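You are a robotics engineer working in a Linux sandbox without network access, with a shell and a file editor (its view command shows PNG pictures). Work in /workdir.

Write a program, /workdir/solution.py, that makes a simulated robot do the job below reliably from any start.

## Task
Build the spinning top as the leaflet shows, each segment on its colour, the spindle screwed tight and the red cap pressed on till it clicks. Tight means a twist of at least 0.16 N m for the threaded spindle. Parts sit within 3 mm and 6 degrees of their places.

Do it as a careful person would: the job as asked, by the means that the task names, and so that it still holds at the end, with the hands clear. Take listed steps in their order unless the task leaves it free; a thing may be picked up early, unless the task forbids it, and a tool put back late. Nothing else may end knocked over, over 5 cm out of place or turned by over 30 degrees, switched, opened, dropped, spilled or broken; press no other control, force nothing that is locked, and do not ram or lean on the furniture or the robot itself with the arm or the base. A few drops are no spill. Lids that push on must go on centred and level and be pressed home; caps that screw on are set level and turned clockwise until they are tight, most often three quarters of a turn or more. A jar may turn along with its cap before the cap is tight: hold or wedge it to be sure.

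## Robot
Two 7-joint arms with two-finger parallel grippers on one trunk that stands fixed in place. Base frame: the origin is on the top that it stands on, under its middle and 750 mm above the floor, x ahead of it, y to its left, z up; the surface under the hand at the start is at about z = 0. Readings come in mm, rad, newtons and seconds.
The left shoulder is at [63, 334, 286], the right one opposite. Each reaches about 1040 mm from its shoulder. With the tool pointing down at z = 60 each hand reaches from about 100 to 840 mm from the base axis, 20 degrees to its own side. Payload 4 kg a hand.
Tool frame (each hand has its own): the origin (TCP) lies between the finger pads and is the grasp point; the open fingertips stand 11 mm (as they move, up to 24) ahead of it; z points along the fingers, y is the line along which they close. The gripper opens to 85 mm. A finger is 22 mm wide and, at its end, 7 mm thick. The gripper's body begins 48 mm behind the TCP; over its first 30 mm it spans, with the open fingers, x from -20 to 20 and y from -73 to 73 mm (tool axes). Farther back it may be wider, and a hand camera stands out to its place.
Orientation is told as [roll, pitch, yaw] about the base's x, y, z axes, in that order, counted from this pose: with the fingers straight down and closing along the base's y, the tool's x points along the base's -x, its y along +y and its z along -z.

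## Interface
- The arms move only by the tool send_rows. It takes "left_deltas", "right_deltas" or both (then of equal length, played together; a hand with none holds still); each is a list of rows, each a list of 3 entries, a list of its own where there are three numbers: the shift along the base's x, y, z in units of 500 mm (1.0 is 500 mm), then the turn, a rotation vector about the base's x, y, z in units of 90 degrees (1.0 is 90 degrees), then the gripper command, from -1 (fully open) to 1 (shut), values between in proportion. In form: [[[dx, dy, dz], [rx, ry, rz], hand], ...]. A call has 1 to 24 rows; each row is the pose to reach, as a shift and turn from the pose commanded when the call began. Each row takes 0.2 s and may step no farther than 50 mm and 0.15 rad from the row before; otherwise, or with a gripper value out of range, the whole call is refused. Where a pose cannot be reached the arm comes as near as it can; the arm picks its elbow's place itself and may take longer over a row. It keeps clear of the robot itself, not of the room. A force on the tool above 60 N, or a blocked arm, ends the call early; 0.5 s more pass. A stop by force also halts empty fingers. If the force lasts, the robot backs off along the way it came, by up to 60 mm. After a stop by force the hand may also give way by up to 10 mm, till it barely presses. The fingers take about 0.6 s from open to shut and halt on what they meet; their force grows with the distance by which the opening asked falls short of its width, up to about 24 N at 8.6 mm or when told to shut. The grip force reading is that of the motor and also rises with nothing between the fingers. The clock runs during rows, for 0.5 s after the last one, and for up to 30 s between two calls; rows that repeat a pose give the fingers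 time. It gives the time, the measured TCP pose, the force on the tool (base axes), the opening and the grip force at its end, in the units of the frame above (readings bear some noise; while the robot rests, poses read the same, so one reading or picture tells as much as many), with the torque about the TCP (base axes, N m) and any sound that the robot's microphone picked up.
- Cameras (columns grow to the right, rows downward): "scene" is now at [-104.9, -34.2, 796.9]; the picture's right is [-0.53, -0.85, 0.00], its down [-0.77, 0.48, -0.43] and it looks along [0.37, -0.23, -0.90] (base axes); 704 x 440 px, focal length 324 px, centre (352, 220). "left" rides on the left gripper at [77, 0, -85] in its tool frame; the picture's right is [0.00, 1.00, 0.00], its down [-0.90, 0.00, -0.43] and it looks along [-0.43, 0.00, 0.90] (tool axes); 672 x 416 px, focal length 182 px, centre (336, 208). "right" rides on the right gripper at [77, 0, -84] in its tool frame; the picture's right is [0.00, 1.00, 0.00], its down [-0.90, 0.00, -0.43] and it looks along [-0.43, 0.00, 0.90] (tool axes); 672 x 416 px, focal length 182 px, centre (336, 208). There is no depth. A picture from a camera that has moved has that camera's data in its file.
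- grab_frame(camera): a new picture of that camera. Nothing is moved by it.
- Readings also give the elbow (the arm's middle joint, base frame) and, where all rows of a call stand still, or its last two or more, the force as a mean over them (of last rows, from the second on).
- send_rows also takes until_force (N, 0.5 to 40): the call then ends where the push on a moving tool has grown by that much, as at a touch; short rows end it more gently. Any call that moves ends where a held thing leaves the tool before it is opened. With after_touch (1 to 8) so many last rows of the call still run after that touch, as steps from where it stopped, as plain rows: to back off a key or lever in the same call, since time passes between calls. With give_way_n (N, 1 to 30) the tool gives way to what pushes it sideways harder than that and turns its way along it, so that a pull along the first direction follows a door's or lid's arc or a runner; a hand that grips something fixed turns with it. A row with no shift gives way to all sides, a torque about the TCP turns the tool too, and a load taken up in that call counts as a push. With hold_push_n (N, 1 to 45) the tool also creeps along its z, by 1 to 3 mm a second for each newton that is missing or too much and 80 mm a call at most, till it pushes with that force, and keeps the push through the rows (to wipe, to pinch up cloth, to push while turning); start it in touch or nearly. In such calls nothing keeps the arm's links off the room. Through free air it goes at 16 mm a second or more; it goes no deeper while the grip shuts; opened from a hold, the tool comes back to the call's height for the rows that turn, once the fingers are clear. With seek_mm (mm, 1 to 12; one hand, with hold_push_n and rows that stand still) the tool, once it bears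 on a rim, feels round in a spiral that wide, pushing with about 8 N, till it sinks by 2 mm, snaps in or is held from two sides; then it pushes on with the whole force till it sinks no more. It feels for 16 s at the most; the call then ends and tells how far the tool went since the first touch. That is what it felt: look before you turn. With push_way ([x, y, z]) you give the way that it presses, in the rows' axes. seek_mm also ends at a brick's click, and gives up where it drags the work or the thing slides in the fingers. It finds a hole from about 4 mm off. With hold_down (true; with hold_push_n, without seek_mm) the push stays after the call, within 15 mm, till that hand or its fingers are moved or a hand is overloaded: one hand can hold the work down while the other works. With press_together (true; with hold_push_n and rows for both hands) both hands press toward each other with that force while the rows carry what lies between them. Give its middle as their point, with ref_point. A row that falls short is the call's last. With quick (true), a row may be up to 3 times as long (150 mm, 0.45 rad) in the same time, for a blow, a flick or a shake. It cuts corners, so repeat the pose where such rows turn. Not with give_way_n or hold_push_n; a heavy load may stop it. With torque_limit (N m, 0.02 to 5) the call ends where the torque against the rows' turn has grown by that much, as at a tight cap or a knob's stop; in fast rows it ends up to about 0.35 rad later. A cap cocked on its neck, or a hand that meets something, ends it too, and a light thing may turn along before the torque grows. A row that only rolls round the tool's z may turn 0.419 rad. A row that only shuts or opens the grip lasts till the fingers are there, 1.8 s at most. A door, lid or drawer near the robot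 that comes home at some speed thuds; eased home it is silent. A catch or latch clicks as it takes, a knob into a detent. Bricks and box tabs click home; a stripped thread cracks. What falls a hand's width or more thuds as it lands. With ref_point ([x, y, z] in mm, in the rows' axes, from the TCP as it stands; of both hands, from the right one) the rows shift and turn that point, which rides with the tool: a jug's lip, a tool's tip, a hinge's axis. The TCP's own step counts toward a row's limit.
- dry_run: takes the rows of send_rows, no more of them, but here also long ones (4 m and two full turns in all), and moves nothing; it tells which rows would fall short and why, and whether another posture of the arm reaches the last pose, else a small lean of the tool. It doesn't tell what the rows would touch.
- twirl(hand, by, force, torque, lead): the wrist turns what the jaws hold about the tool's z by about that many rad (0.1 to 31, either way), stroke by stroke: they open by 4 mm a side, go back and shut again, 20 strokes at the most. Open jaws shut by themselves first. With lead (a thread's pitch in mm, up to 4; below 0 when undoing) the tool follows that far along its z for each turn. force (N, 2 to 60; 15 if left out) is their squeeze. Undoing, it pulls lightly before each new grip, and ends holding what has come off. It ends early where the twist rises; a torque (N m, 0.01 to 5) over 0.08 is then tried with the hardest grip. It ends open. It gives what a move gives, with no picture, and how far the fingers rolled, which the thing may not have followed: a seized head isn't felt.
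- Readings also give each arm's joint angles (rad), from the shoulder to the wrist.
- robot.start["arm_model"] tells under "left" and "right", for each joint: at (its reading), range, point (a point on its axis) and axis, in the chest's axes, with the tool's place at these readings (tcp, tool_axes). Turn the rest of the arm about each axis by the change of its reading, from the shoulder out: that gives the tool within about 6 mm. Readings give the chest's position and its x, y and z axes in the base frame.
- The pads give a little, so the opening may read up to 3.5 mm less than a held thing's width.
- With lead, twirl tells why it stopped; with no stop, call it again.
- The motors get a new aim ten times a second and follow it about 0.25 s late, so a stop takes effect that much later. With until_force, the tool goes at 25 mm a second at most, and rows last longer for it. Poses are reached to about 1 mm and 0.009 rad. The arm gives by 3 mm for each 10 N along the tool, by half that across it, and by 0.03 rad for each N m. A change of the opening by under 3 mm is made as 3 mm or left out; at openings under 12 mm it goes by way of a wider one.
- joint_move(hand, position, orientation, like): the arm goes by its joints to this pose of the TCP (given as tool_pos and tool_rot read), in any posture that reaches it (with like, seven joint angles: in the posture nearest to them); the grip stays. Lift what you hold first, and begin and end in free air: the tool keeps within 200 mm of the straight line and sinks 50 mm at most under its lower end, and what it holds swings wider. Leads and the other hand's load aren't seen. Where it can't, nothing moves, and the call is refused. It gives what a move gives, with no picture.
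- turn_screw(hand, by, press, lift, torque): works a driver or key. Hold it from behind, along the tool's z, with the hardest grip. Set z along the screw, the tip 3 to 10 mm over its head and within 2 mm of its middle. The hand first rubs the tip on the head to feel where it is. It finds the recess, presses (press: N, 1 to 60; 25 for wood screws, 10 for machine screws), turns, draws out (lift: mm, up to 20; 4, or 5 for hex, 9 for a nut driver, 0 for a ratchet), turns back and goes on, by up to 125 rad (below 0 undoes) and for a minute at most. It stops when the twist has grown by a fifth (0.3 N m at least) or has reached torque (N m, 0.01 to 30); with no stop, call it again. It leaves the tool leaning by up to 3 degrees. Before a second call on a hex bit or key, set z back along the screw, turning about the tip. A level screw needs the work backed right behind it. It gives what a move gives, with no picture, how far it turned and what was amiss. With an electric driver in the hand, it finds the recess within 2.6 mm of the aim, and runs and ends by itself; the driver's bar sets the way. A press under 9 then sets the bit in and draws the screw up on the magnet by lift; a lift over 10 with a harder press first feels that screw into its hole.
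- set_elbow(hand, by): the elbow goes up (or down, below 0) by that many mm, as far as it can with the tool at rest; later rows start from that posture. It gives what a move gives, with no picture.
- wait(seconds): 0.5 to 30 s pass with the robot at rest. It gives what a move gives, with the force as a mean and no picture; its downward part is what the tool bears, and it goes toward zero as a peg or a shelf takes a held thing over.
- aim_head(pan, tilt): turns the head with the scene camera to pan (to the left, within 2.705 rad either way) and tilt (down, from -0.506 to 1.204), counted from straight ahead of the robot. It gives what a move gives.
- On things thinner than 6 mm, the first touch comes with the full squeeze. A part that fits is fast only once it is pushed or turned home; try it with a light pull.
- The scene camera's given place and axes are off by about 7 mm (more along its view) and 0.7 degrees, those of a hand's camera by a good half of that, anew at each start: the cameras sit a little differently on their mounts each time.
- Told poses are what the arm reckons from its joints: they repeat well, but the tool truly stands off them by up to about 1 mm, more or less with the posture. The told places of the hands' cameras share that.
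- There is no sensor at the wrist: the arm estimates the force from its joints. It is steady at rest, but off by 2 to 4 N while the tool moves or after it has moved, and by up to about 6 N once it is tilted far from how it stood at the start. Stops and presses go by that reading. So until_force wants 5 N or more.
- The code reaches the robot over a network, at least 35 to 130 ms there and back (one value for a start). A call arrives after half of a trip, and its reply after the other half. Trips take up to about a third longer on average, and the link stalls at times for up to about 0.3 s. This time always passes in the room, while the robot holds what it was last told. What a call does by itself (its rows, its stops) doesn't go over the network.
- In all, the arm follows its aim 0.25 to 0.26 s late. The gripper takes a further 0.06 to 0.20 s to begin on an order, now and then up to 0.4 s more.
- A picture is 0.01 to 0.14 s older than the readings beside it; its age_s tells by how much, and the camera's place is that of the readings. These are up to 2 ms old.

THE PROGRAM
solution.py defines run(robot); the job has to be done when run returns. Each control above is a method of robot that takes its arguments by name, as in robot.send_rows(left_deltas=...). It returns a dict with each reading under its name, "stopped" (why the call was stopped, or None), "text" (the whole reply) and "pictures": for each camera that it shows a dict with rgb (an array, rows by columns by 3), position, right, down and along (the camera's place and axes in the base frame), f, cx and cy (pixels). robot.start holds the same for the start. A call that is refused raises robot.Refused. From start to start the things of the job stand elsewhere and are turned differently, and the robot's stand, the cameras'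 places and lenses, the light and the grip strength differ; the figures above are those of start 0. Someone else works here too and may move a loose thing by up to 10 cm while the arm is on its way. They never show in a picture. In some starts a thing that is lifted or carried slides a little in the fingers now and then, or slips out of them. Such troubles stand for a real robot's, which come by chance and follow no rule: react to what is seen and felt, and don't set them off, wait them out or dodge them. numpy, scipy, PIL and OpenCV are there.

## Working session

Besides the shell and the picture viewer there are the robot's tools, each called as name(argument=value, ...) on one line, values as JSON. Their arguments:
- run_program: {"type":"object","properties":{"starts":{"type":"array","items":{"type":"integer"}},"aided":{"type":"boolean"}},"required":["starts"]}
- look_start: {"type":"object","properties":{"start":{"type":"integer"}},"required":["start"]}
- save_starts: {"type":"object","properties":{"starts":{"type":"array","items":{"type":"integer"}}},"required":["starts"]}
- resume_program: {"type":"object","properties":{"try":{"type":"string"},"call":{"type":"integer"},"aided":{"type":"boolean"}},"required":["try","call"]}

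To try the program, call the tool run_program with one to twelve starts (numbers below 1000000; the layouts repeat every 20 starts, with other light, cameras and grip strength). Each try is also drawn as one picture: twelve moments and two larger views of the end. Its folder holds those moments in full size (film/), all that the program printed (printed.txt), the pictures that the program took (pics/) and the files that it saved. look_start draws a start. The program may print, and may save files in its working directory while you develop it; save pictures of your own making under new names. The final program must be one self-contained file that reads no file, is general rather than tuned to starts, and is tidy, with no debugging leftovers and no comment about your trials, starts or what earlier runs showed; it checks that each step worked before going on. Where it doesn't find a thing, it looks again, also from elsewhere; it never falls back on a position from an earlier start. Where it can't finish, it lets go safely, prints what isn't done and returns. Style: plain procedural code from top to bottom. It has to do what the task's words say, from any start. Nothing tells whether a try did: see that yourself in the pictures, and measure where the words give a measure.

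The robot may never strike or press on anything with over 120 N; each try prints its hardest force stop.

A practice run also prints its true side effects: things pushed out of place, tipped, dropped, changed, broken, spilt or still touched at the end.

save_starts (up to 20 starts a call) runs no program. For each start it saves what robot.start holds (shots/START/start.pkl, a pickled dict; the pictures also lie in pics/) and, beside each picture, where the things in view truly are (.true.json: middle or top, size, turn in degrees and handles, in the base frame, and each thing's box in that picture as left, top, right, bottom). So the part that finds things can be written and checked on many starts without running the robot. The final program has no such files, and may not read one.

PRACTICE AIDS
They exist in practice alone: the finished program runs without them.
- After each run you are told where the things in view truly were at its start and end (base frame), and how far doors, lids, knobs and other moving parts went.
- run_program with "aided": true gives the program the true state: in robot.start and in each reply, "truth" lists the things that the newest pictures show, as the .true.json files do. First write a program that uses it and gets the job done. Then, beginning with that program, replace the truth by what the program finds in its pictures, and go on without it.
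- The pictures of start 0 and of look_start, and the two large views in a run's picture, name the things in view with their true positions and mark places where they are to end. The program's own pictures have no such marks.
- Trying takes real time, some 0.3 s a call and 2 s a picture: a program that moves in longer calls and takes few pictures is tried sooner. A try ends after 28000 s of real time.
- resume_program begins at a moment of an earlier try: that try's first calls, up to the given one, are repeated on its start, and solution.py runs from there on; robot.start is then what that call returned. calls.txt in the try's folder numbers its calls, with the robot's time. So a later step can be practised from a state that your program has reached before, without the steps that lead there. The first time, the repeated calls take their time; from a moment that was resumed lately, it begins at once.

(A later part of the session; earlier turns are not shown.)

```bash
cd /workdir; ls; wc -l src/*.py solution.py
```

```text
dev
pics
runs
shots
solution.py
src
start0
tmp
   191 src/a_geometry.py
   453 src/b_vision.py
   345 src/c_plan.py
   157 src/d_motion.py
   486 src/e_job.py
  1636 solution.py
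  3268 total
```

```bash
cd /workdir; cat src/a_geometry.py
```

```text
"""Builds the spinning top: ballast, three segments, lid, spindle, sleeve, cap.

Lengths are in mm, angles in rad. A frame is a 4 x 4 matrix in the base frame.
A part's own frame has its origin in the middle of its underside (under the
knob for a segment) and z along its axis.
"""
import cv2
import numpy as np
from scipy.spatial.transform import Rotation

PI = np.pi
HANDS = ("left", "right")
SIDE = {"left": 1.0, "right": -1.0}
FINGERS_DOWN = np.diag([-1.0, 1.0, -1.0])
UP = np.array([0.0, 0.0, 1.0])

SEGMENTS = ("red", "yellow", "blue")
ORDER = ("ballast",) + SEGMENTS + ("lid", "spindle", "sleeve", "cap")

# The body: its colour patches, counted anticlockwise from the red one, and its rim.
FLOOR_Z, RIM_Z, RIM_RADIUS, POST_Z = 64.3, 74.3, 51.85, 116.0
PATCH = np.array([[45.7, 0], [30.9, 21.65], [22.5, 16.9], [30.4, 0], [22.5, -16.9], [30.9, -21.65]])
SEGMENT_SEAT = 25.8
LEAFLET_WIDTH, LEAFLET_DEPTH, LEAFLET_HEIGHT = 420.0, 193.0, 265.0

# What the program knows: the robot, its last reading and all that it has seen.
job = {}


# ---------------------------------------------------------------- geometry

def wrap(angle):
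    return (angle + PI) % (2 * PI) - PI


def turn_z(angle):
    c, s = np.cos(angle), np.sin(angle)
    return np.array([[c, -s, 0], [s, c, 0], [0, 0, 1.0]])


def turn_y(angle):
    c, s = np.cos(angle), np.sin(angle)
    return np.array([[c, 0, s], [0, 1.0, 0], [-s, 0, c]])


def turn_by(vector):
    return cv2.Rodrigues(np.asarray(vector, float))[0]


def frame(position=(0, 0, 0), axes=np.eye(3)):
    result = np.eye(4)
    result[:3, :3], result[:3, 3] = axes, position
    return result


def apply(transform, points):
    return np.asarray(points, float) @ transform[:3, :3].T + transform[:3, 3]


def nudge(transform, change):
    """Shifts a frame by change[:3] and turns it about its origin by change[3:]."""
    return frame(transform[:3, 3] + change[:3], turn_by(change[3:6]) @ transform[:3, :3])


def bearing(vector):
    return np.arctan2(vector[1], vector[0])


def lean_of(transform):
    """Angle between a frame's z and the vertical."""
    return np.arccos(np.clip(transform[2, 2], -1, 1))


def ring(radius, z, corners=36):
    angle = np.arange(corners) * 2 * PI / corners
    return np.stack([radius * np.cos(angle), radius * np.sin(angle), np.full(corners, float(z))], 1)


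def lathe(*profile, corners=36):
    return np.vstack([ring(radius, z, corners) for radius, z in profile])


def level(outline, z):
    return np.c_[outline, np.full(len(outline), float(z))]


def box(xs, ys, zs):
    return np.array([[x, y, z] for x in xs for y in ys for z in zs], float)


def distance_to_line(points, a, b):
    along = np.clip((points - a) @ (b - a) / max((b - a) @ (b - a), 1e-9), 0, 1)
    return np.linalg.norm(points - a - along[..., None] * (b - a), axis=-1)


# Each part as a list of convex pieces.
SEGMENT_OUTLINE = np.array([[23.85, 0], [0, 41.2], [-14.55, 16], [-14.55, -16], [0, -41.2]])
SEGMENT_PLATE = np.vstack([level(SEGMENT_OUTLINE, 7.5), level(SEGMENT_OUTLINE, 2.1), level(0.85 * SEGMENT_OUTLINE, 0)])
SHAPE = {colour: [SEGMENT_PLATE, lathe((6, 7.5), (6, 20))] for colour in SEGMENTS}
SHAPE["ballast"] = [lathe((21, 0), (21.9, 1), (21.9, 5), (21, 6)), lathe((9, 6), (9, 25), (8.2, 26))]
SHAPE["lid"] = [lathe((57, 0), (57, 20), corners=6), lathe((14.2, 20), (14.2, 36), corners=6)]
SHAPE["spindle"] = [lathe((12, 0), (13.1, 1.1), (13.1, 15.5)), lathe((4.6, 15.5), (4.6, 64), (2.8, 66))]
SHAPE["sleeve"] = [lathe((10.3, 0), (11, 0.7), (11, 37.3), (10.3, 38))]
SHAPE["cap"] = [lathe((12, 0), (12.8, 1), (12.8, 13.7), (10.2, 17.5), (5.3, 20.8))]
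COLOUR = dict({colour: colour for colour in SEGMENTS},
              ballast="grey", lid="white", spindle="green", sleeve="orange", cap="red")

# The leans at which each part can rest on the table.
RESTS = {name: (0.0,) for name in ORDER}
RESTS.update(ballast=np.radians((0, 123)), spindle=np.radians((100, 0)), sleeve=np.radians((0, 90)),
             cap=np.radians((0, 90, 146, 180)))


def resting(name, x, y, yaw, lean):
    """The frame of a part that rests on the table with its origin over x, y."""
    axes = turn_z(yaw) @ turn_y(lean)
    lowest = (np.vstack(SHAPE[name]) @ axes[2]).min() if lean else 0.0
    return frame((x, y, -lowest), axes)


def middle_of(name, place):
    return apply(place, (0, 0, np.vstack(SHAPE[name])[:, 2].max() / 2))


def every_rest(name, place):
    """All the ways in which a round part may rest with its middle where it is in this frame."""
    rests = [resting(name, 0, 0, yaw, lean) for lean in RESTS[name]
             for yaw in np.arange(12 if 0 < lean < 3 else 1) * PI / 6]
    return [frame((middle_of(name, place) - middle_of(name, rest)) * (1, 1, 0)) @ rest for rest in rests]


def lies(place):
    return lean_of(place) > 0.8


def shows_hole(name, place):
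    """Whether a part lies with the hole in its underside turned up."""
    return name in ("ballast", "cap") and lean_of(place) > 2


def has_heading(name, place):
    """Whether a part looks different when it is turned about the vertical."""
    return name in SEGMENTS + ("lid",) or abs(place[2, 2]) < 0.98


def fingertip(opening):
    """How far the fingertips stand ahead of the tool's origin."""
    return np.sqrt(57.5 ** 2 - (opening / 2 - 5.6) ** 2) - 33.0


def tool_frame(hand):
    reading = job["reading"]
    axes = Rotation.from_euler("xyz", reading[hand + "_tool_rot"]).as_matrix() @ FINGERS_DOWN
    return frame(reading[hand + "_tool_pos"], axes)


def arm_points(hand):
    """A point on each joint's axis, as the arm stands now."""
    model, reading = job["arm model"][hand], job["reading"]
    link, points = frame(reading["chest position"], np.array(reading["chest axes"]).T), []
    for point, axis, at, angle in zip(model["point"], model["axis"], model["at"],
                                      reading[hand + "_joint angles"]):
        points.append(apply(link, point))
        turn = turn_by(np.array(axis) * (angle - at))
        link = link @ frame(point - turn @ point, turn)
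    return np.array(points)


def arm_capsules(hand):
    """The arm's base, links and hand as (end, end, radius)."""
    joints, tool = arm_points(hand), tool_frame(hand)
    return [(joints[0] * (1, 1, 0), joints[0], 50), (joints[0], joints[1], 62), (joints[1], joints[3], 68),
            (joints[3], joints[5], 60), (joints[5], apply(tool, (0, 0, -80)), 58),
            (apply(tool, (0, -50, -50)), apply(tool, (0, 50, -50)), 45),
            (apply(tool, (70, 0, -95)), apply(tool, (50, 0, -175)), 45)]


MAST = [(np.array([0.0, 0, 0]), np.array([0.0, 0, 35]), 52), (np.array([38.0, 0, 75]), np.array([-40.0, 0, 90]), 38),
        (np.array([-15.0, 0, 90]), np.array([-100.0, 0, 600]), 32)]


def leaflet_corners(place):
    """Foot, foot, top, top of the leaflet's face; place is x, y and yaw of its middle."""
    x, y = LEAFLET_DEPTH / 2, LEAFLET_WIDTH / 2
    corners = [[-x, -y, 0], [-x, y, 0], [x, y, LEAFLET_HEIGHT], [x, -y, LEAFLET_HEIGHT]]
    return apply(frame((place[0], place[1], 0), turn_z(place[2])), corners)


def patch_points(index):
    return level(PATCH, FLOOR_Z) @ turn_z(index * 2 * PI / 3).T
```

```bash
cd /workdir; cat src/b_vision.py
```

```text
# ---------------------------------------------------------------- pictures

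# Hue ranges in the plane of log(R/G), log(B/G), with the mat's colour at the origin.
HUES = {"red": (-11, 22), "orange": (-48, -11), "yellow": (-95, -48), "green": (-155, -110), "blue": (85, 150)}
# Weights of R, G and B under which a thing is brighter than what lies round it.
CONTRAST = {"red": (0.3, -1, 0), "orange": (0.3, 0, -1), "yellow": (0.6, 0, -0.75), "blue": (-1, 0, 0.3),
            "green": (-0.7, 0.4, -0.7), "grey": (0.8, -1.6, 1.0), "white": (0.5, -0.8, 0.3)}


def told_frame(picture):
    return frame(picture["position"], np.stack([picture[k] for k in ("right", "down", "along")], 1))


def view_of(picture, camera):
    """A picture with its camera's frame and the robot's pose at that moment."""
    told = told_frame(picture)
    view = {"rgb": picture["rgb"].astype(np.float32), "told": told, "f": picture["f"], "camera": camera,
            "centre": np.array([picture["cx"], picture["cy"]]) - 0.5,
            "arms": [c for hand in HANDS if hand != camera for c in arm_capsules(hand)], "fingers": []}
    if camera in HANDS:
        view["tool"] = told @ job["tool in camera"][camera]
        view["arms"] += arm_capsules(camera)[:2]
        half = job["reading"][camera + "_grip_width"] / 2
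        tip = fingertip(2 * half)
        for s in (-1, 1):
            pad = box((-11, 11), (s * half, s * (half + 8)), (tip - 38, tip))
            link = box((-14, 14), (s * (half + 4), s * (half + 24)), (tip - 60, tip - 36))
            root = box((-20, 20), (s * 8, s * 73), (-78, -70))
            view["fingers"] += [pad, np.vstack([link, box((-8, 8), (s * (half + 10),), (tip - 12,))]),
                                np.vstack([link, root])]
        view["fingers"] = [apply(view["tool"], p) for p in view["fingers"] + [box((-15, 15), (-38, 38), (-48, -78))]]
    return mounted(view, job["mount"][camera])


def mounted(view, mount):
    """The view with its camera's mounting error put right."""
    return dict(view, eye=view["told"] @ frame(mount[:3], turn_by(mount[3:6])))


def project(view, points):
    local = (np.asarray(points, float) - view["eye"][:3, 3]) @ view["eye"][:3, :3]
    return view["centre"] + view["f"] * local[..., :2] / np.maximum(local[..., 2:], 5.0)


def on_plane(view, pixels, z):
    """Where the pixels' rays meet the level plane at z; far away for rays that do not."""
    flat = (np.asarray(pixels, float) - view["centre"]) / view["f"]
    rays = np.concatenate([flat, np.ones_like(flat[..., :1])], -1) @ view["eye"][:3, :3].T
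    eye = view["eye"][:3, 3]
    return eye + rays * (z - eye[2]) / np.minimum(rays[..., 2:], -1e-3)


def sample(image, pixels, blend=cv2.INTER_LINEAR):
    pixels = pixels.astype(np.float32)
    return cv2.remap(image, pixels[..., 0], pixels[..., 1], blend, borderMode=cv2.BORDER_CONSTANT)


def paint(view, pieces, size=None, corner=(0, 0)):
    """A mask of convex pieces, of the whole picture or of a window."""
    mask = np.zeros(size or view["rgb"].shape[:2], np.uint8)
    for piece in pieces:
        pixels = np.clip(project(view, piece) - corner, -20000, 20000)
        cv2.fillConvexPoly(mask, cv2.convexHull(np.round(pixels * 8).astype(np.int32)), 1, shift=3)
    return mask


def capsule_points(view, capsule):
    """Points on the part of a capsule that lies before the camera."""
    a, b, radius = capsule
    eye = view["eye"]
    ball = np.vstack([ring(radius, 0, 12), ring(radius, 0, 12)[:, ::-1], ring(radius, 0, 12)[:, (0, 2, 1)]])
    points = (np.linspace(a, b, 8)[:, None] + ball).reshape(-1, 3)
    return points[(points - eye[:3, 3]) @ eye[:3, 2] > 20]


def colours(view):
    """Masks of the colours in a view, all judged against the mat's own colour."""
    if "colours" in view:
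        return view["colours"]
    logs = np.log(cv2.GaussianBlur(view["rgb"], (0, 0), 0.8) + 6)
    rows, columns = np.mgrid[:logs.shape[0]:4, :logs.shape[1]:4]
    spots, some = on_plane(view, np.stack([columns, rows], -1), 0.0), logs[::4, ::4]
    some = some[(np.hypot(spots[..., 0] - 250, spots[..., 1]) < 750) & (some[..., 1] > np.log(45))]
    tint = some[:, (0, 2)] - some[:, 1:2]
    greenness = -tint.sum(1)
    centre = np.median(tint[abs(greenness - np.percentile(greenness, 85)) < 0.03], axis=0)
    for _ in range(3):
        mat = np.linalg.norm(tint - centre, axis=1) < 0.06
        centre = np.median(tint[mat], axis=0)
    light = logs.mean(-1) - np.median(some[mat].mean(1))
    a, b = logs[..., 0] - logs[..., 1] - centre[0], logs[..., 2] - logs[..., 1] - centre[1]
    hue, strength = np.degrees(np.arctan2(b, a)), np.hypot(a, b)
    masks = {name: (hue > low) & (hue <= high) & (light > -1.7) & (strength > (0.22 if name == "green" else 0.36))
             for name, (low, high) in HUES.items()}
    a, b = cv2.GaussianBlur(a, (0, 0), 0.8), cv2.GaussianBlur(b, (0, 0), 0.8)
    plain = (a > -0.03) & (b > 0) & (a + b > 0.125) & (np.hypot(a, b) < 0.36)
    masks["strength"] = strength
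    coloured = cv2.dilate(np.uint8(np.any([masks[name] for name in HUES], axis=0)), np.ones((9, 9), np.uint8))
    masks["grey"] = plain & (light > -1.2) & (coloured == 0)
    masks["mat"] = (np.hypot(a, b) < 0.085) & (light > -0.9)
    weight = cv2.GaussianBlur(masks["mat"].astype(np.float32), (0, 0), 20) + 1e-3
    masks["light"] = light - cv2.GaussianBlur(light * masks["mat"], (0, 0), 20) / weight
    view["colours"] = masks
    return masks


def blobs(mask, least=6):
    """The pixels (column, row) of each patch of a mask."""
    mask = cv2.morphologyEx(mask.astype(np.uint8), cv2.MORPH_CLOSE, np.ones((3, 3), np.uint8))
    count, labels, stats, _ = cv2.connectedComponentsWithStats(mask)
    found = []
    for label in range(1, count):
        left, top, width, height, area = stats[label]
        if area >= least:
            found.append(np.argwhere(labels[top:top + height, left:left + width] == label)[:, ::-1] + (left, top))
    return found


def hidden(view, with_body=True):
    """A mask of what the robot, the leaflet and the stand cover."""
    pieces = [capsule_points(view, capsule) for capsule in view["arms"] + MAST]
    pieces = [piece for piece in pieces if len(piece) > 2] + view["fingers"]
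    if "leaflet" in job:
        pieces.append(leaflet_corners(job["leaflet"]))
    if with_body and view["camera"] in job["body"]:
        stand = [box((-58, 58), (-58, 58), (0, 8)), lathe((55, 8), (58, 90), corners=6), lathe((14, 90), (14, job["top"]))]
        pieces += [apply(job["body"][view["camera"]], piece) for piece in stand]
    return paint(view, pieces) > 0


# ---------------------------------------------------------------- finding things

def find_mat(view):
    """The mat's extent: least x, greatest x, least y, greatest y."""
    xs, ys = np.arange(-400.0, 1000, 10), np.arange(-1100.0, 1100, 10)
    grid = np.stack(np.meshgrid(xs, ys, [0.0], indexing="ij"), -1)[:, :, 0]
    mat = sample(colours(view)["mat"].astype(np.uint8), project(view, grid), cv2.INTER_NEAREST)
    cells = max(blobs(cv2.morphologyEx(mat, cv2.MORPH_OPEN, np.ones((3, 3), np.uint8))), key=len)
    return np.r_[np.percentile(xs[cells[:, 1]], (0.3, 99.7)), np.percentile(ys[cells[:, 0]], (0.3, 99.7))]


def find_leaflet(view):
    """x, y and yaw of the leaflet: its face is bright and plain within its outline."""
    masks = colours(view)
    seen = ~paint(view, [p for p in (capsule_points(view, c) for c in view["arms"]) if len(p) > 2]).astype(bool)
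    paper = np.clip(masks["light"], -0.3, 0.4) + 0.4 * masks["grey"] - 0.2 * masks["mat"]
    layers = np.dstack([paper * seen, seen]).astype(np.float32)
    corners = leaflet_corners((0, 0, 0))
    inside, outside = [], []
    for i, count in enumerate((16, 12, 8, 12)):
        a, b = corners[i], corners[(i + 1) % 4]
        inward = corners[(i + 2) % 4] - b
        inward /= np.linalg.norm(inward)
        edge = a + np.linspace(0.04, 0.96, count)[:, None] * (b - a)
        inside.append(edge + 5 * inward)
        outside.append(edge - 7 * inward)
    rims = np.vstack(inside + outside)
    best = np.array([520.0, 0.0, 0.0])
    for spans, steps in (((260, 480, 0.6), (8, 12, 0.05)), ((10, 14, 0.06), (2, 2, 0.01))):
        xs, ys, yaws = [c + np.arange(-s, s + d / 2, d) for c, s, d in zip(best, spans, steps)]
        shifts = np.stack(np.meshgrid(xs, ys, [0.0]), -1).reshape(-1, 3)
        top = -np.inf
        for yaw in yaws:
            values = sample(layers, project(view, shifts[:, None] + rims @ turn_z(yaw).T))
            within, without = np.split(values, 2, axis=1)
            score = ((within[..., 0] - without[..., 0]) * within[..., 1] * without[..., 1]).mean(1)
            if score.max() > top:
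                top, best = score.max(), np.r_[shifts[score.argmax(), :2], yaw]
    return best if top > 0.15 else None


def find_body(view):
    """The body's frame from its three colour patches; its x points to the red one."""
    free = ~hidden(view, with_body=False)
    spots = [[on_plane(view, blob.mean(0), FLOOR_Z) for blob in blobs(colours(view)[colour] & free)]
             for colour in SEGMENTS]
    best, least = None, 9.0
    for trio in ((r, y, b) for r in spots[0] for y in spots[1] if np.linalg.norm(r - y) < 80 for b in spots[2]):
        centre = np.mean(trio, axis=0)
        spokes = np.array([turn_z(-i * 2 * PI / 3) @ (spot - centre) for i, spot in enumerate(trio)])
        yaw = bearing(spokes.mean(0))
        misfit = np.linalg.norm(spokes - turn_z(yaw) @ (33.0, 0, 0), axis=1).max()
        if misfit < least:
            best, least = frame(centre * (1, 1, 0), turn_z(yaw)), misfit
    return best


def searchable(view, spots, near, within):
    """Whether spots lie on the mat, close enough to the camera, and near a given point."""
    low_x, high_x, low_y, high_y = job["mat"]
    x, y, eye = spots[..., 0], spots[..., 1], view["eye"][:3, 3]
    reach = np.inf if view["camera"] == "scene" or near is not None else min(1.6 * eye[2], 480.0)
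    good = (low_x < x) & (x < high_x) & (low_y < y) & (y < high_y) & (np.hypot(x - eye[0], y - eye[1]) < reach)
    local = (spots - np.r_[job["leaflet"][:2], 0]) @ turn_z(job["leaflet"][2])
    good &= (local[..., 0] < 5 - LEAFLET_DEPTH / 2) | (abs(local[..., 1]) > LEAFLET_WIDTH / 2 + 10)
    return good if near is None else good & (np.hypot(x - near[0], y - near[1]) < within)


def find_lid(view, near, within):
    """Where the clear lid may stand, told by its boss: a pale ring round a dark hole."""
    limits = job["mat"] if near is None else np.repeat(near[:2], 2) + np.array([-1, 1, -1, 1]) * (within + 30)
    grid = np.stack(np.meshgrid(np.arange(*limits[:2], 1.5), np.arange(*limits[2:], 1.5), [36.0]), -1)[:, :, 0]
    pixels, light = project(view, grid), np.clip(colours(view)["light"], -1, 0.6)
    free = (sample(np.uint8(~view["hidden"]), pixels, cv2.INTER_NEAREST) > 0) & searchable(view, grid, near, within)
    plan = sample(light, pixels)
    x, y = np.meshgrid(np.arange(-16, 17) * 1.5, np.arange(-16, 17) * 1.5)

    def sectors(inner, outer, count):
        band = (np.hypot(x, y) >= inner) & (np.hypot(x, y) <= outer)
        kernels = [np.float32(band & (np.floor(np.arctan2(y, x) / (2 * PI) % 1 * count) == k)) for k in range(count)]
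        return np.sort([cv2.filter2D(plan, -1, kernel / kernel.sum()) for kernel in kernels], axis=0)

    boss = sectors(7, 11, 6)[:3].mean(0)
    shade = 0.0 if near is None else 0.3
    score = np.minimum(boss - sectors(0, 3, 1)[0], boss - sectors(17, 22, 6)[2] + shade) * free
    found = []
    for i, j in np.argwhere((score > 0.11) & (score == cv2.dilate(score, np.ones((15, 15), np.uint8)))):
        shades = sample(light, project(view, grid[i, j] + ring(13.3, 0, 72))[None])[0]
        yaw = np.angle(shades @ np.exp(6j * np.arange(72) * 2 * PI / 72)) / 6
        found.append((min(0.3 + 1.3 * score[i, j], 0.95), frame(grid[i, j] * (1, 1, 0), turn_z(yaw))))
    return sorted(found, key=lambda f: -f[0])


def match_blob(view, name, blob, covered):
    """For each way to rest, the frame in which a part covers a blob best, as (share of overlap, frame)."""
    pieces, centre = SHAPE[name], blob.mean(0)
    spot = on_plane(view, centre, np.vstack(pieces)[:, 2].mean())
    reach = int(np.abs(project(view, spot + box((-50, 50), (-50, 50), (-20, 50))) - centre).max().clip(0, 200)) + 4
    corner, size = np.round(centre).astype(int) - reach, (2 * reach, 2 * reach)
    window = cv2.warpAffine(np.uint8(~covered), np.float32([[1, 0, -corner[0]], [0, 1, -corner[1]]]), size)
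    shown = np.zeros(size, np.uint8)
    if name in ("ballast", "sleeve", "cap"):
        cv2.fillConvexPoly(shown, cv2.convexHull((blob - corner).astype(np.int32)), 1)
    else:
        within = blob[(np.abs(blob - corner - reach + 0.5) < reach).all(1)] - corner
        shown[within[:, 1], within[:, 0]] = 1
    shown &= window
    if not shown.any():
        return []
    centre = np.argwhere(shown).mean(0)[::-1] + corner

    def overlap(yaw, lean):
        place = resting(name, 0, 0, yaw, lean)
        height = apply(place, np.vstack(pieces)).mean(0)
        place[:2, 3] = (on_plane(view, centre, height[2]) - height)[:2]
        for _ in range(3):
            drawn = paint(view, [apply(place, piece) for piece in pieces], size, corner)
            moments = cv2.moments(drawn & window, True)
            if not moments["m00"]:
                return 0.0, place
            at = np.array([moments["m10"], moments["m01"]]) / moments["m00"] + corner
            place[:2, 3] += (on_plane(view, centre, height[2]) - on_plane(view, at, height[2]))[:2]
        share = (drawn & shown).sum() / ((drawn & window) | shown).sum() - 0.06 * (lean != RESTS[name][0])
        return share * min(1.0, 0.4 + 0.8 * moments["m00"] / drawn.sum()), place

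    matches = []
    for lean in RESTS[name][:1 if name in ("ballast", "cap") else 2]:
        yaws = np.arange(0, 2 * PI, 0.2) if lean or name in SEGMENTS else [0.0]
        yaw = max(yaws, key=lambda y: overlap(y, lean)[0])
        matches.append(max((overlap(yaw + d, lean) for d in (0, -0.05, 0.05, -0.1, 0.1)), key=lambda m: m[0]))
    return matches


def find_part(view, name, near=None, within=150.0):
    """Where a loose part may rest on the mat, as (share of overlap, frame), the best first."""
    if "hidden" not in view:
        view["hidden"] = hidden(view)
    if name == "lid":
        return find_lid(view, near, within)
    masks, covered = colours(view), view["hidden"]
    mask = masks[COLOUR[name]]
    if name in ("sleeve", "cap"):
        mask = masks["red"] | masks["orange"]
    pieces, found = SHAPE[name], []
    for blob in blobs(mask & ~covered):
        if COLOUR[name] in HUES:
            strength = masks["strength"][blob[:, 1], blob[:, 0]]
            blob = blob[strength > 0.45 * np.percentile(strength, 80)]
        spot = on_plane(view, blob.mean(0), np.vstack(pieces)[:, 2].mean())
        if not searchable(view, spot, near, within):
            continue
        area = paint(view, [apply(resting(name, spot[0], spot[1], 0, RESTS[name][0]), p) for p in pieces]).sum()
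        if area < 20 or not 0.25 < len(blob) / area < 2.2 or masks[COLOUR[name]][blob[:, 1], blob[:, 0]].mean() < 0.4:
            continue
        trust = 1 - 0.5 * (name == "ballast") * (masks["light"][blob[:, 1], blob[:, 0]] > 0.3).mean()
        found += [(trust * share, place) for share, place in match_blob(view, name, blob, covered) if trust * share > 0.35]
    return sorted(found, key=lambda f: -f[0])


# ---------------------------------------------------------------- fitting outlines

def edge_samples(view, features):
    """Points along the visible outlines of features, each (points, colour weights, kind).

    A "solid" hides the outlines of the other solids and is brighter than its ground, a "face" is
    brighter than its ground, a "patch" too but need not be convex, a "brink" may also be a step in
    shade either way, and a "line" is a thin bright one.
    """
    pixels = [project(view, points).astype(np.float32) for points, _, _ in features]
    loops = [np.arange(len(p)) if f[2] == "patch" else cv2.convexHull(p, returnPoints=False)[:, 0]
             for p, f in zip(pixels, features)]
    if "screen" not in view:
        view["screen"] = cv2.dilate(paint(view, view["fingers"]), np.ones((5, 5), np.uint8))
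    samples, first = [], np.cumsum([0] + [len(p) for p in pixels])
    for k, (loop, (_, weights, kind)) in enumerate(zip(loops, features)):
        corners = pixels[k][loop]
        sides = np.roll(corners, -1, 0) - corners
        lengths = np.linalg.norm(sides, axis=1) + 1e-9
        ends = np.r_[0, np.cumsum(lengths)]
        run = np.arange(0, min(ends[-1], 2000), 1.5)
        i = np.searchsorted(ends, run, side="right") - 1
        share = (run - ends[i]) / lengths[i]
        spots = corners[i] + share[:, None] * sides[i]
        normals = sides[i, ::-1] * (1, -1) / lengths[i, None] * np.sign(cv2.contourArea(corners, True))
        keep = (lengths[i] < 8) | (np.minimum(share, 1 - share) * lengths[i] > 2)
        keep &= sample(1 - view["screen"], spots[None], cv2.INTER_NEAREST)[0] > 0
        for j, other in enumerate(features):
            if j != k and kind == other[2] == "solid":
                keep &= np.array([cv2.pointPolygonTest(pixels[j][loops[j]], (float(u), float(v)), True) < -1.5
                                  for u, v in spots])
        if keep.any():
            samples.append((first[k] + loop[i][keep], first[k] + np.roll(loop, -1)[i][keep], share[keep],
                            spots[keep], normals[keep], weights, kind))
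    return samples


def seek_edges(view, spots, normals, weights, kind, reach):
    """The nearest strong edge across each spot: how far off it is, and whether there is one."""
    steps = np.arange(-reach - 1.5, reach + 1.51, 0.25)
    across = spots[:, None] + steps[:, None] * normals[:, None]
    tangent = (normals[:, ::-1] * (1, -1))[:, None]
    profile = sum(sample(view["rgb"], across + k * tangent, cv2.INTER_CUBIC) for k in (-0.8, 0, 0.8)) / 3
    if kind == "line":
        response = (profile[:, 6:-6] - (profile[:, :-12] + profile[:, 12:]) / 2) @ weights
    else:
        step = profile[:, 3:-9] - profile[:, 9:-3]
        response = step @ weights
        if kind == "brink":
            response = np.hypot(step @ np.float32((0.3, 0.59, 0.11)), np.maximum(response, 0))
    peak, rows = response.argmax(1), np.arange(len(spots))
    inner = np.clip(peak, 1, response.shape[1] - 2)
    before, top, after = (response[rows, inner + d] for d in (-1, 0, 1))
    offset = steps[6 + inner] + 0.125 * np.clip((before - after) / np.minimum(before - 2 * top + after, -1e-6), -2, 2)
    return offset, (peak == inner) & (top > max(3.5, 0.25 * np.percentile(top, 75)))


def fit(model, spread, reaches=(5, 3, 2, 1.5, 1.5)):
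    """Finds the change of a model's numbers that lays its outlines on the edges in its views.

    model(change) gives a list of (view, features); spread is how far each number is thought to be
    off, 0 holding it. Each outline may also swell or shrink a little, as blur makes it.
    Returns the change and the share of the outlines that lies on an edge.
    """
    spread = np.asarray(spread, float)
    free, change = np.flatnonzero(spread), np.zeros(len(spread))

    def pixels(numbers):
        return np.vstack([project(view, points) for view, features in model(numbers) for points, _, _ in features])

    for reach in reaches:
        parts, start, total = [], 0, 0
        for view, features in model(change):
            for a, b, share, spots, normals, weights, kind in edge_samples(view, features):
                offset, good = seek_edges(view, spots, normals, np.array(weights, np.float32), kind, reach)
                edges, outline = spots + offset[:, None] * normals, np.full(len(good), len(parts))
                parts.append([v[good] for v in (start + a, start + b, share, edges, normals, outline)])
                total += len(good)
            start += sum(len(points) for points, _, _ in features)
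        if sum(len(part[0]) for part in parts) < 12:
            return change, 0.0
        a, b, share, edges, normals, outline = (np.concatenate(v) for v in zip(*parts))

        def misses(numbers):
            at = pixels(numbers)
            return ((at[a] + share[:, None] * (at[b] - at[a]) - edges) * normals).sum(1)

        miss = misses(change)
        slopes = [(misses(change + np.eye(len(spread))[k] * spread * 0.01) - miss) / 0.01 for k in free]
        slopes = np.stack(slopes + [0.25 * (outline == k) for k in range(len(parts))], 1)
        step, so_far = np.zeros(slopes.shape[1]), np.r_[change[free] / spread[free], np.zeros(len(parts))]
        for scale in (reach, reach / 2, reach / 3, reach / 4, reach / 4):
            weight = 1 / (1 + ((miss + slopes @ step) / scale) ** 2) ** 2
            step = -np.linalg.solve((slopes.T * weight) @ slopes + np.eye(len(step)), (slopes.T * weight) @ miss + so_far)
        change[free] += step[:len(free)] * spread[free]
    return change, (np.abs(miss + slopes @ step) < 0.7).sum() / total


def part_features(name, place):
    """The outlines that show where a part is."""
    weights, dark = CONTRAST[COLOUR[name]], (-0.4, -0.3, -0.3)
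    if name == "lid":
        features = [(ring(14.2, 36, 6), weights, "brink"), (ring(5.3, 36), dark, "face")]
    elif name == "yellow":
        features = [(level(SEGMENT_OUTLINE, 7.5), weights, "brink")]
    elif name == "ballast" and not lies(place):
        features = [(ring(21.7, 5.8), weights, "solid"), (SHAPE[name][1], weights, "solid"), (ring(4.9, 25.7), dark, "face")]
    else:
        features = [(piece, weights, "solid") for piece in SHAPE[name]]
        features += [(ring(5.2, 0.3), dark, "face")] * int(shows_hole(name, place))
    return [(apply(place, points), weights, kind) for points, weights, kind in features]


def fit_part(views, name, place, spread, reaches=(5, 3, 2, 1.5, 1.5)):
    """Refines a part's frame; spread is for its shift and turn along the base's axes."""
    change, quality = fit(lambda c: [(view, part_features(name, nudge(place, c))) for view in views], spread, reaches)
    return nudge(place, change), quality


def body_features(body, bare=SEGMENTS):
    """The body's rim and those of its patches that are still bare."""
    features = [(apply(body, ring(RIM_RADIUS, RIM_Z, 6)), (0.5, 0, 0.5), "line")]
    weights = {"red": (1, -1, 0), "yellow": (0.5, 0.5, -1), "blue": (-1, 0, 1)}
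    return features + [(apply(body, patch_points(i)), weights[colour], "patch")
                       for i, colour in enumerate(SEGMENTS) if colour in bare]


def fit_mount(views, body):
    """A hand camera's mounting error and the body's frame, from views of the body from several sides."""
    def model(change):
        features = body_features(nudge(body, change[6:]))
        return [(mounted(view, change[:6]), features) for view in views]

    change, quality = fit(model, (4, 4, 4, 0.01, 0.01, 0.01, 10, 10, 0.4, 0, 0, 0.1), (8, 5, 3, 2, 1.5, 1.5))
    return change[:6], nudge(body, change[6:]), quality



def has_moved(name, before, after, by):
    points = np.vstack(SHAPE[name])
    return np.linalg.norm(apply(before, points) - apply(after, points), axis=1).max() > by


def fit_held(view, name, held, way, start, spread, reaches=(4, 3, 2, 1.5)):
    """Refines a held part's frame in the tool by four numbers: shifts along x, y and a way, and a turn about z."""
    def moved(change):
        x, y, along, turn = start + change
        return nudge(held, np.r_[(x, y, 0) + along * way, 0, 0, turn])

    change, quality = fit(lambda c: [(view, part_features(name, view["tool"] @ moved(c)))], spread, reaches)
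    return moved(change), quality


def find_slide(view, name, held):
    """A held part's frame in the tool: the one given, unless the view shows that it has slid or turned."""
    down, spins = -view["tool"][2, :3] * (1, 0, 1), name in SEGMENTS
    starts = [(0, 0, drop, 0) for drop in (0, 5, 10, 15, -5)]
    starts += [(0, 0, 0, turn) for turn in (-0.24, -0.12, 0.12, 0.24) if spins]
    _, as_before = fit_held(view, name, held, down, np.zeros(4), (0.3, 0.3, 0, 0.003 * spins), (2, 1.5))
    fits = [fit_held(view, name, held, down, start, (0, 0.2, 4, 0.08 * spins)) for start in starts]
    slid, quality = max(fits, key=lambda f: f[1])
    job["slide log"] = "%.2f %.2f %s %s" % (as_before, quality, (slid - held)[:3, 3].round(1), np.degrees(Rotation.from_matrix(slid[:3, :3] @ held[:3, :3].T).as_rotvec()).round())  # DEV
    return slid if quality > as_before + 0.05 and has_moved(name, held, slid, 2.5) else held
```

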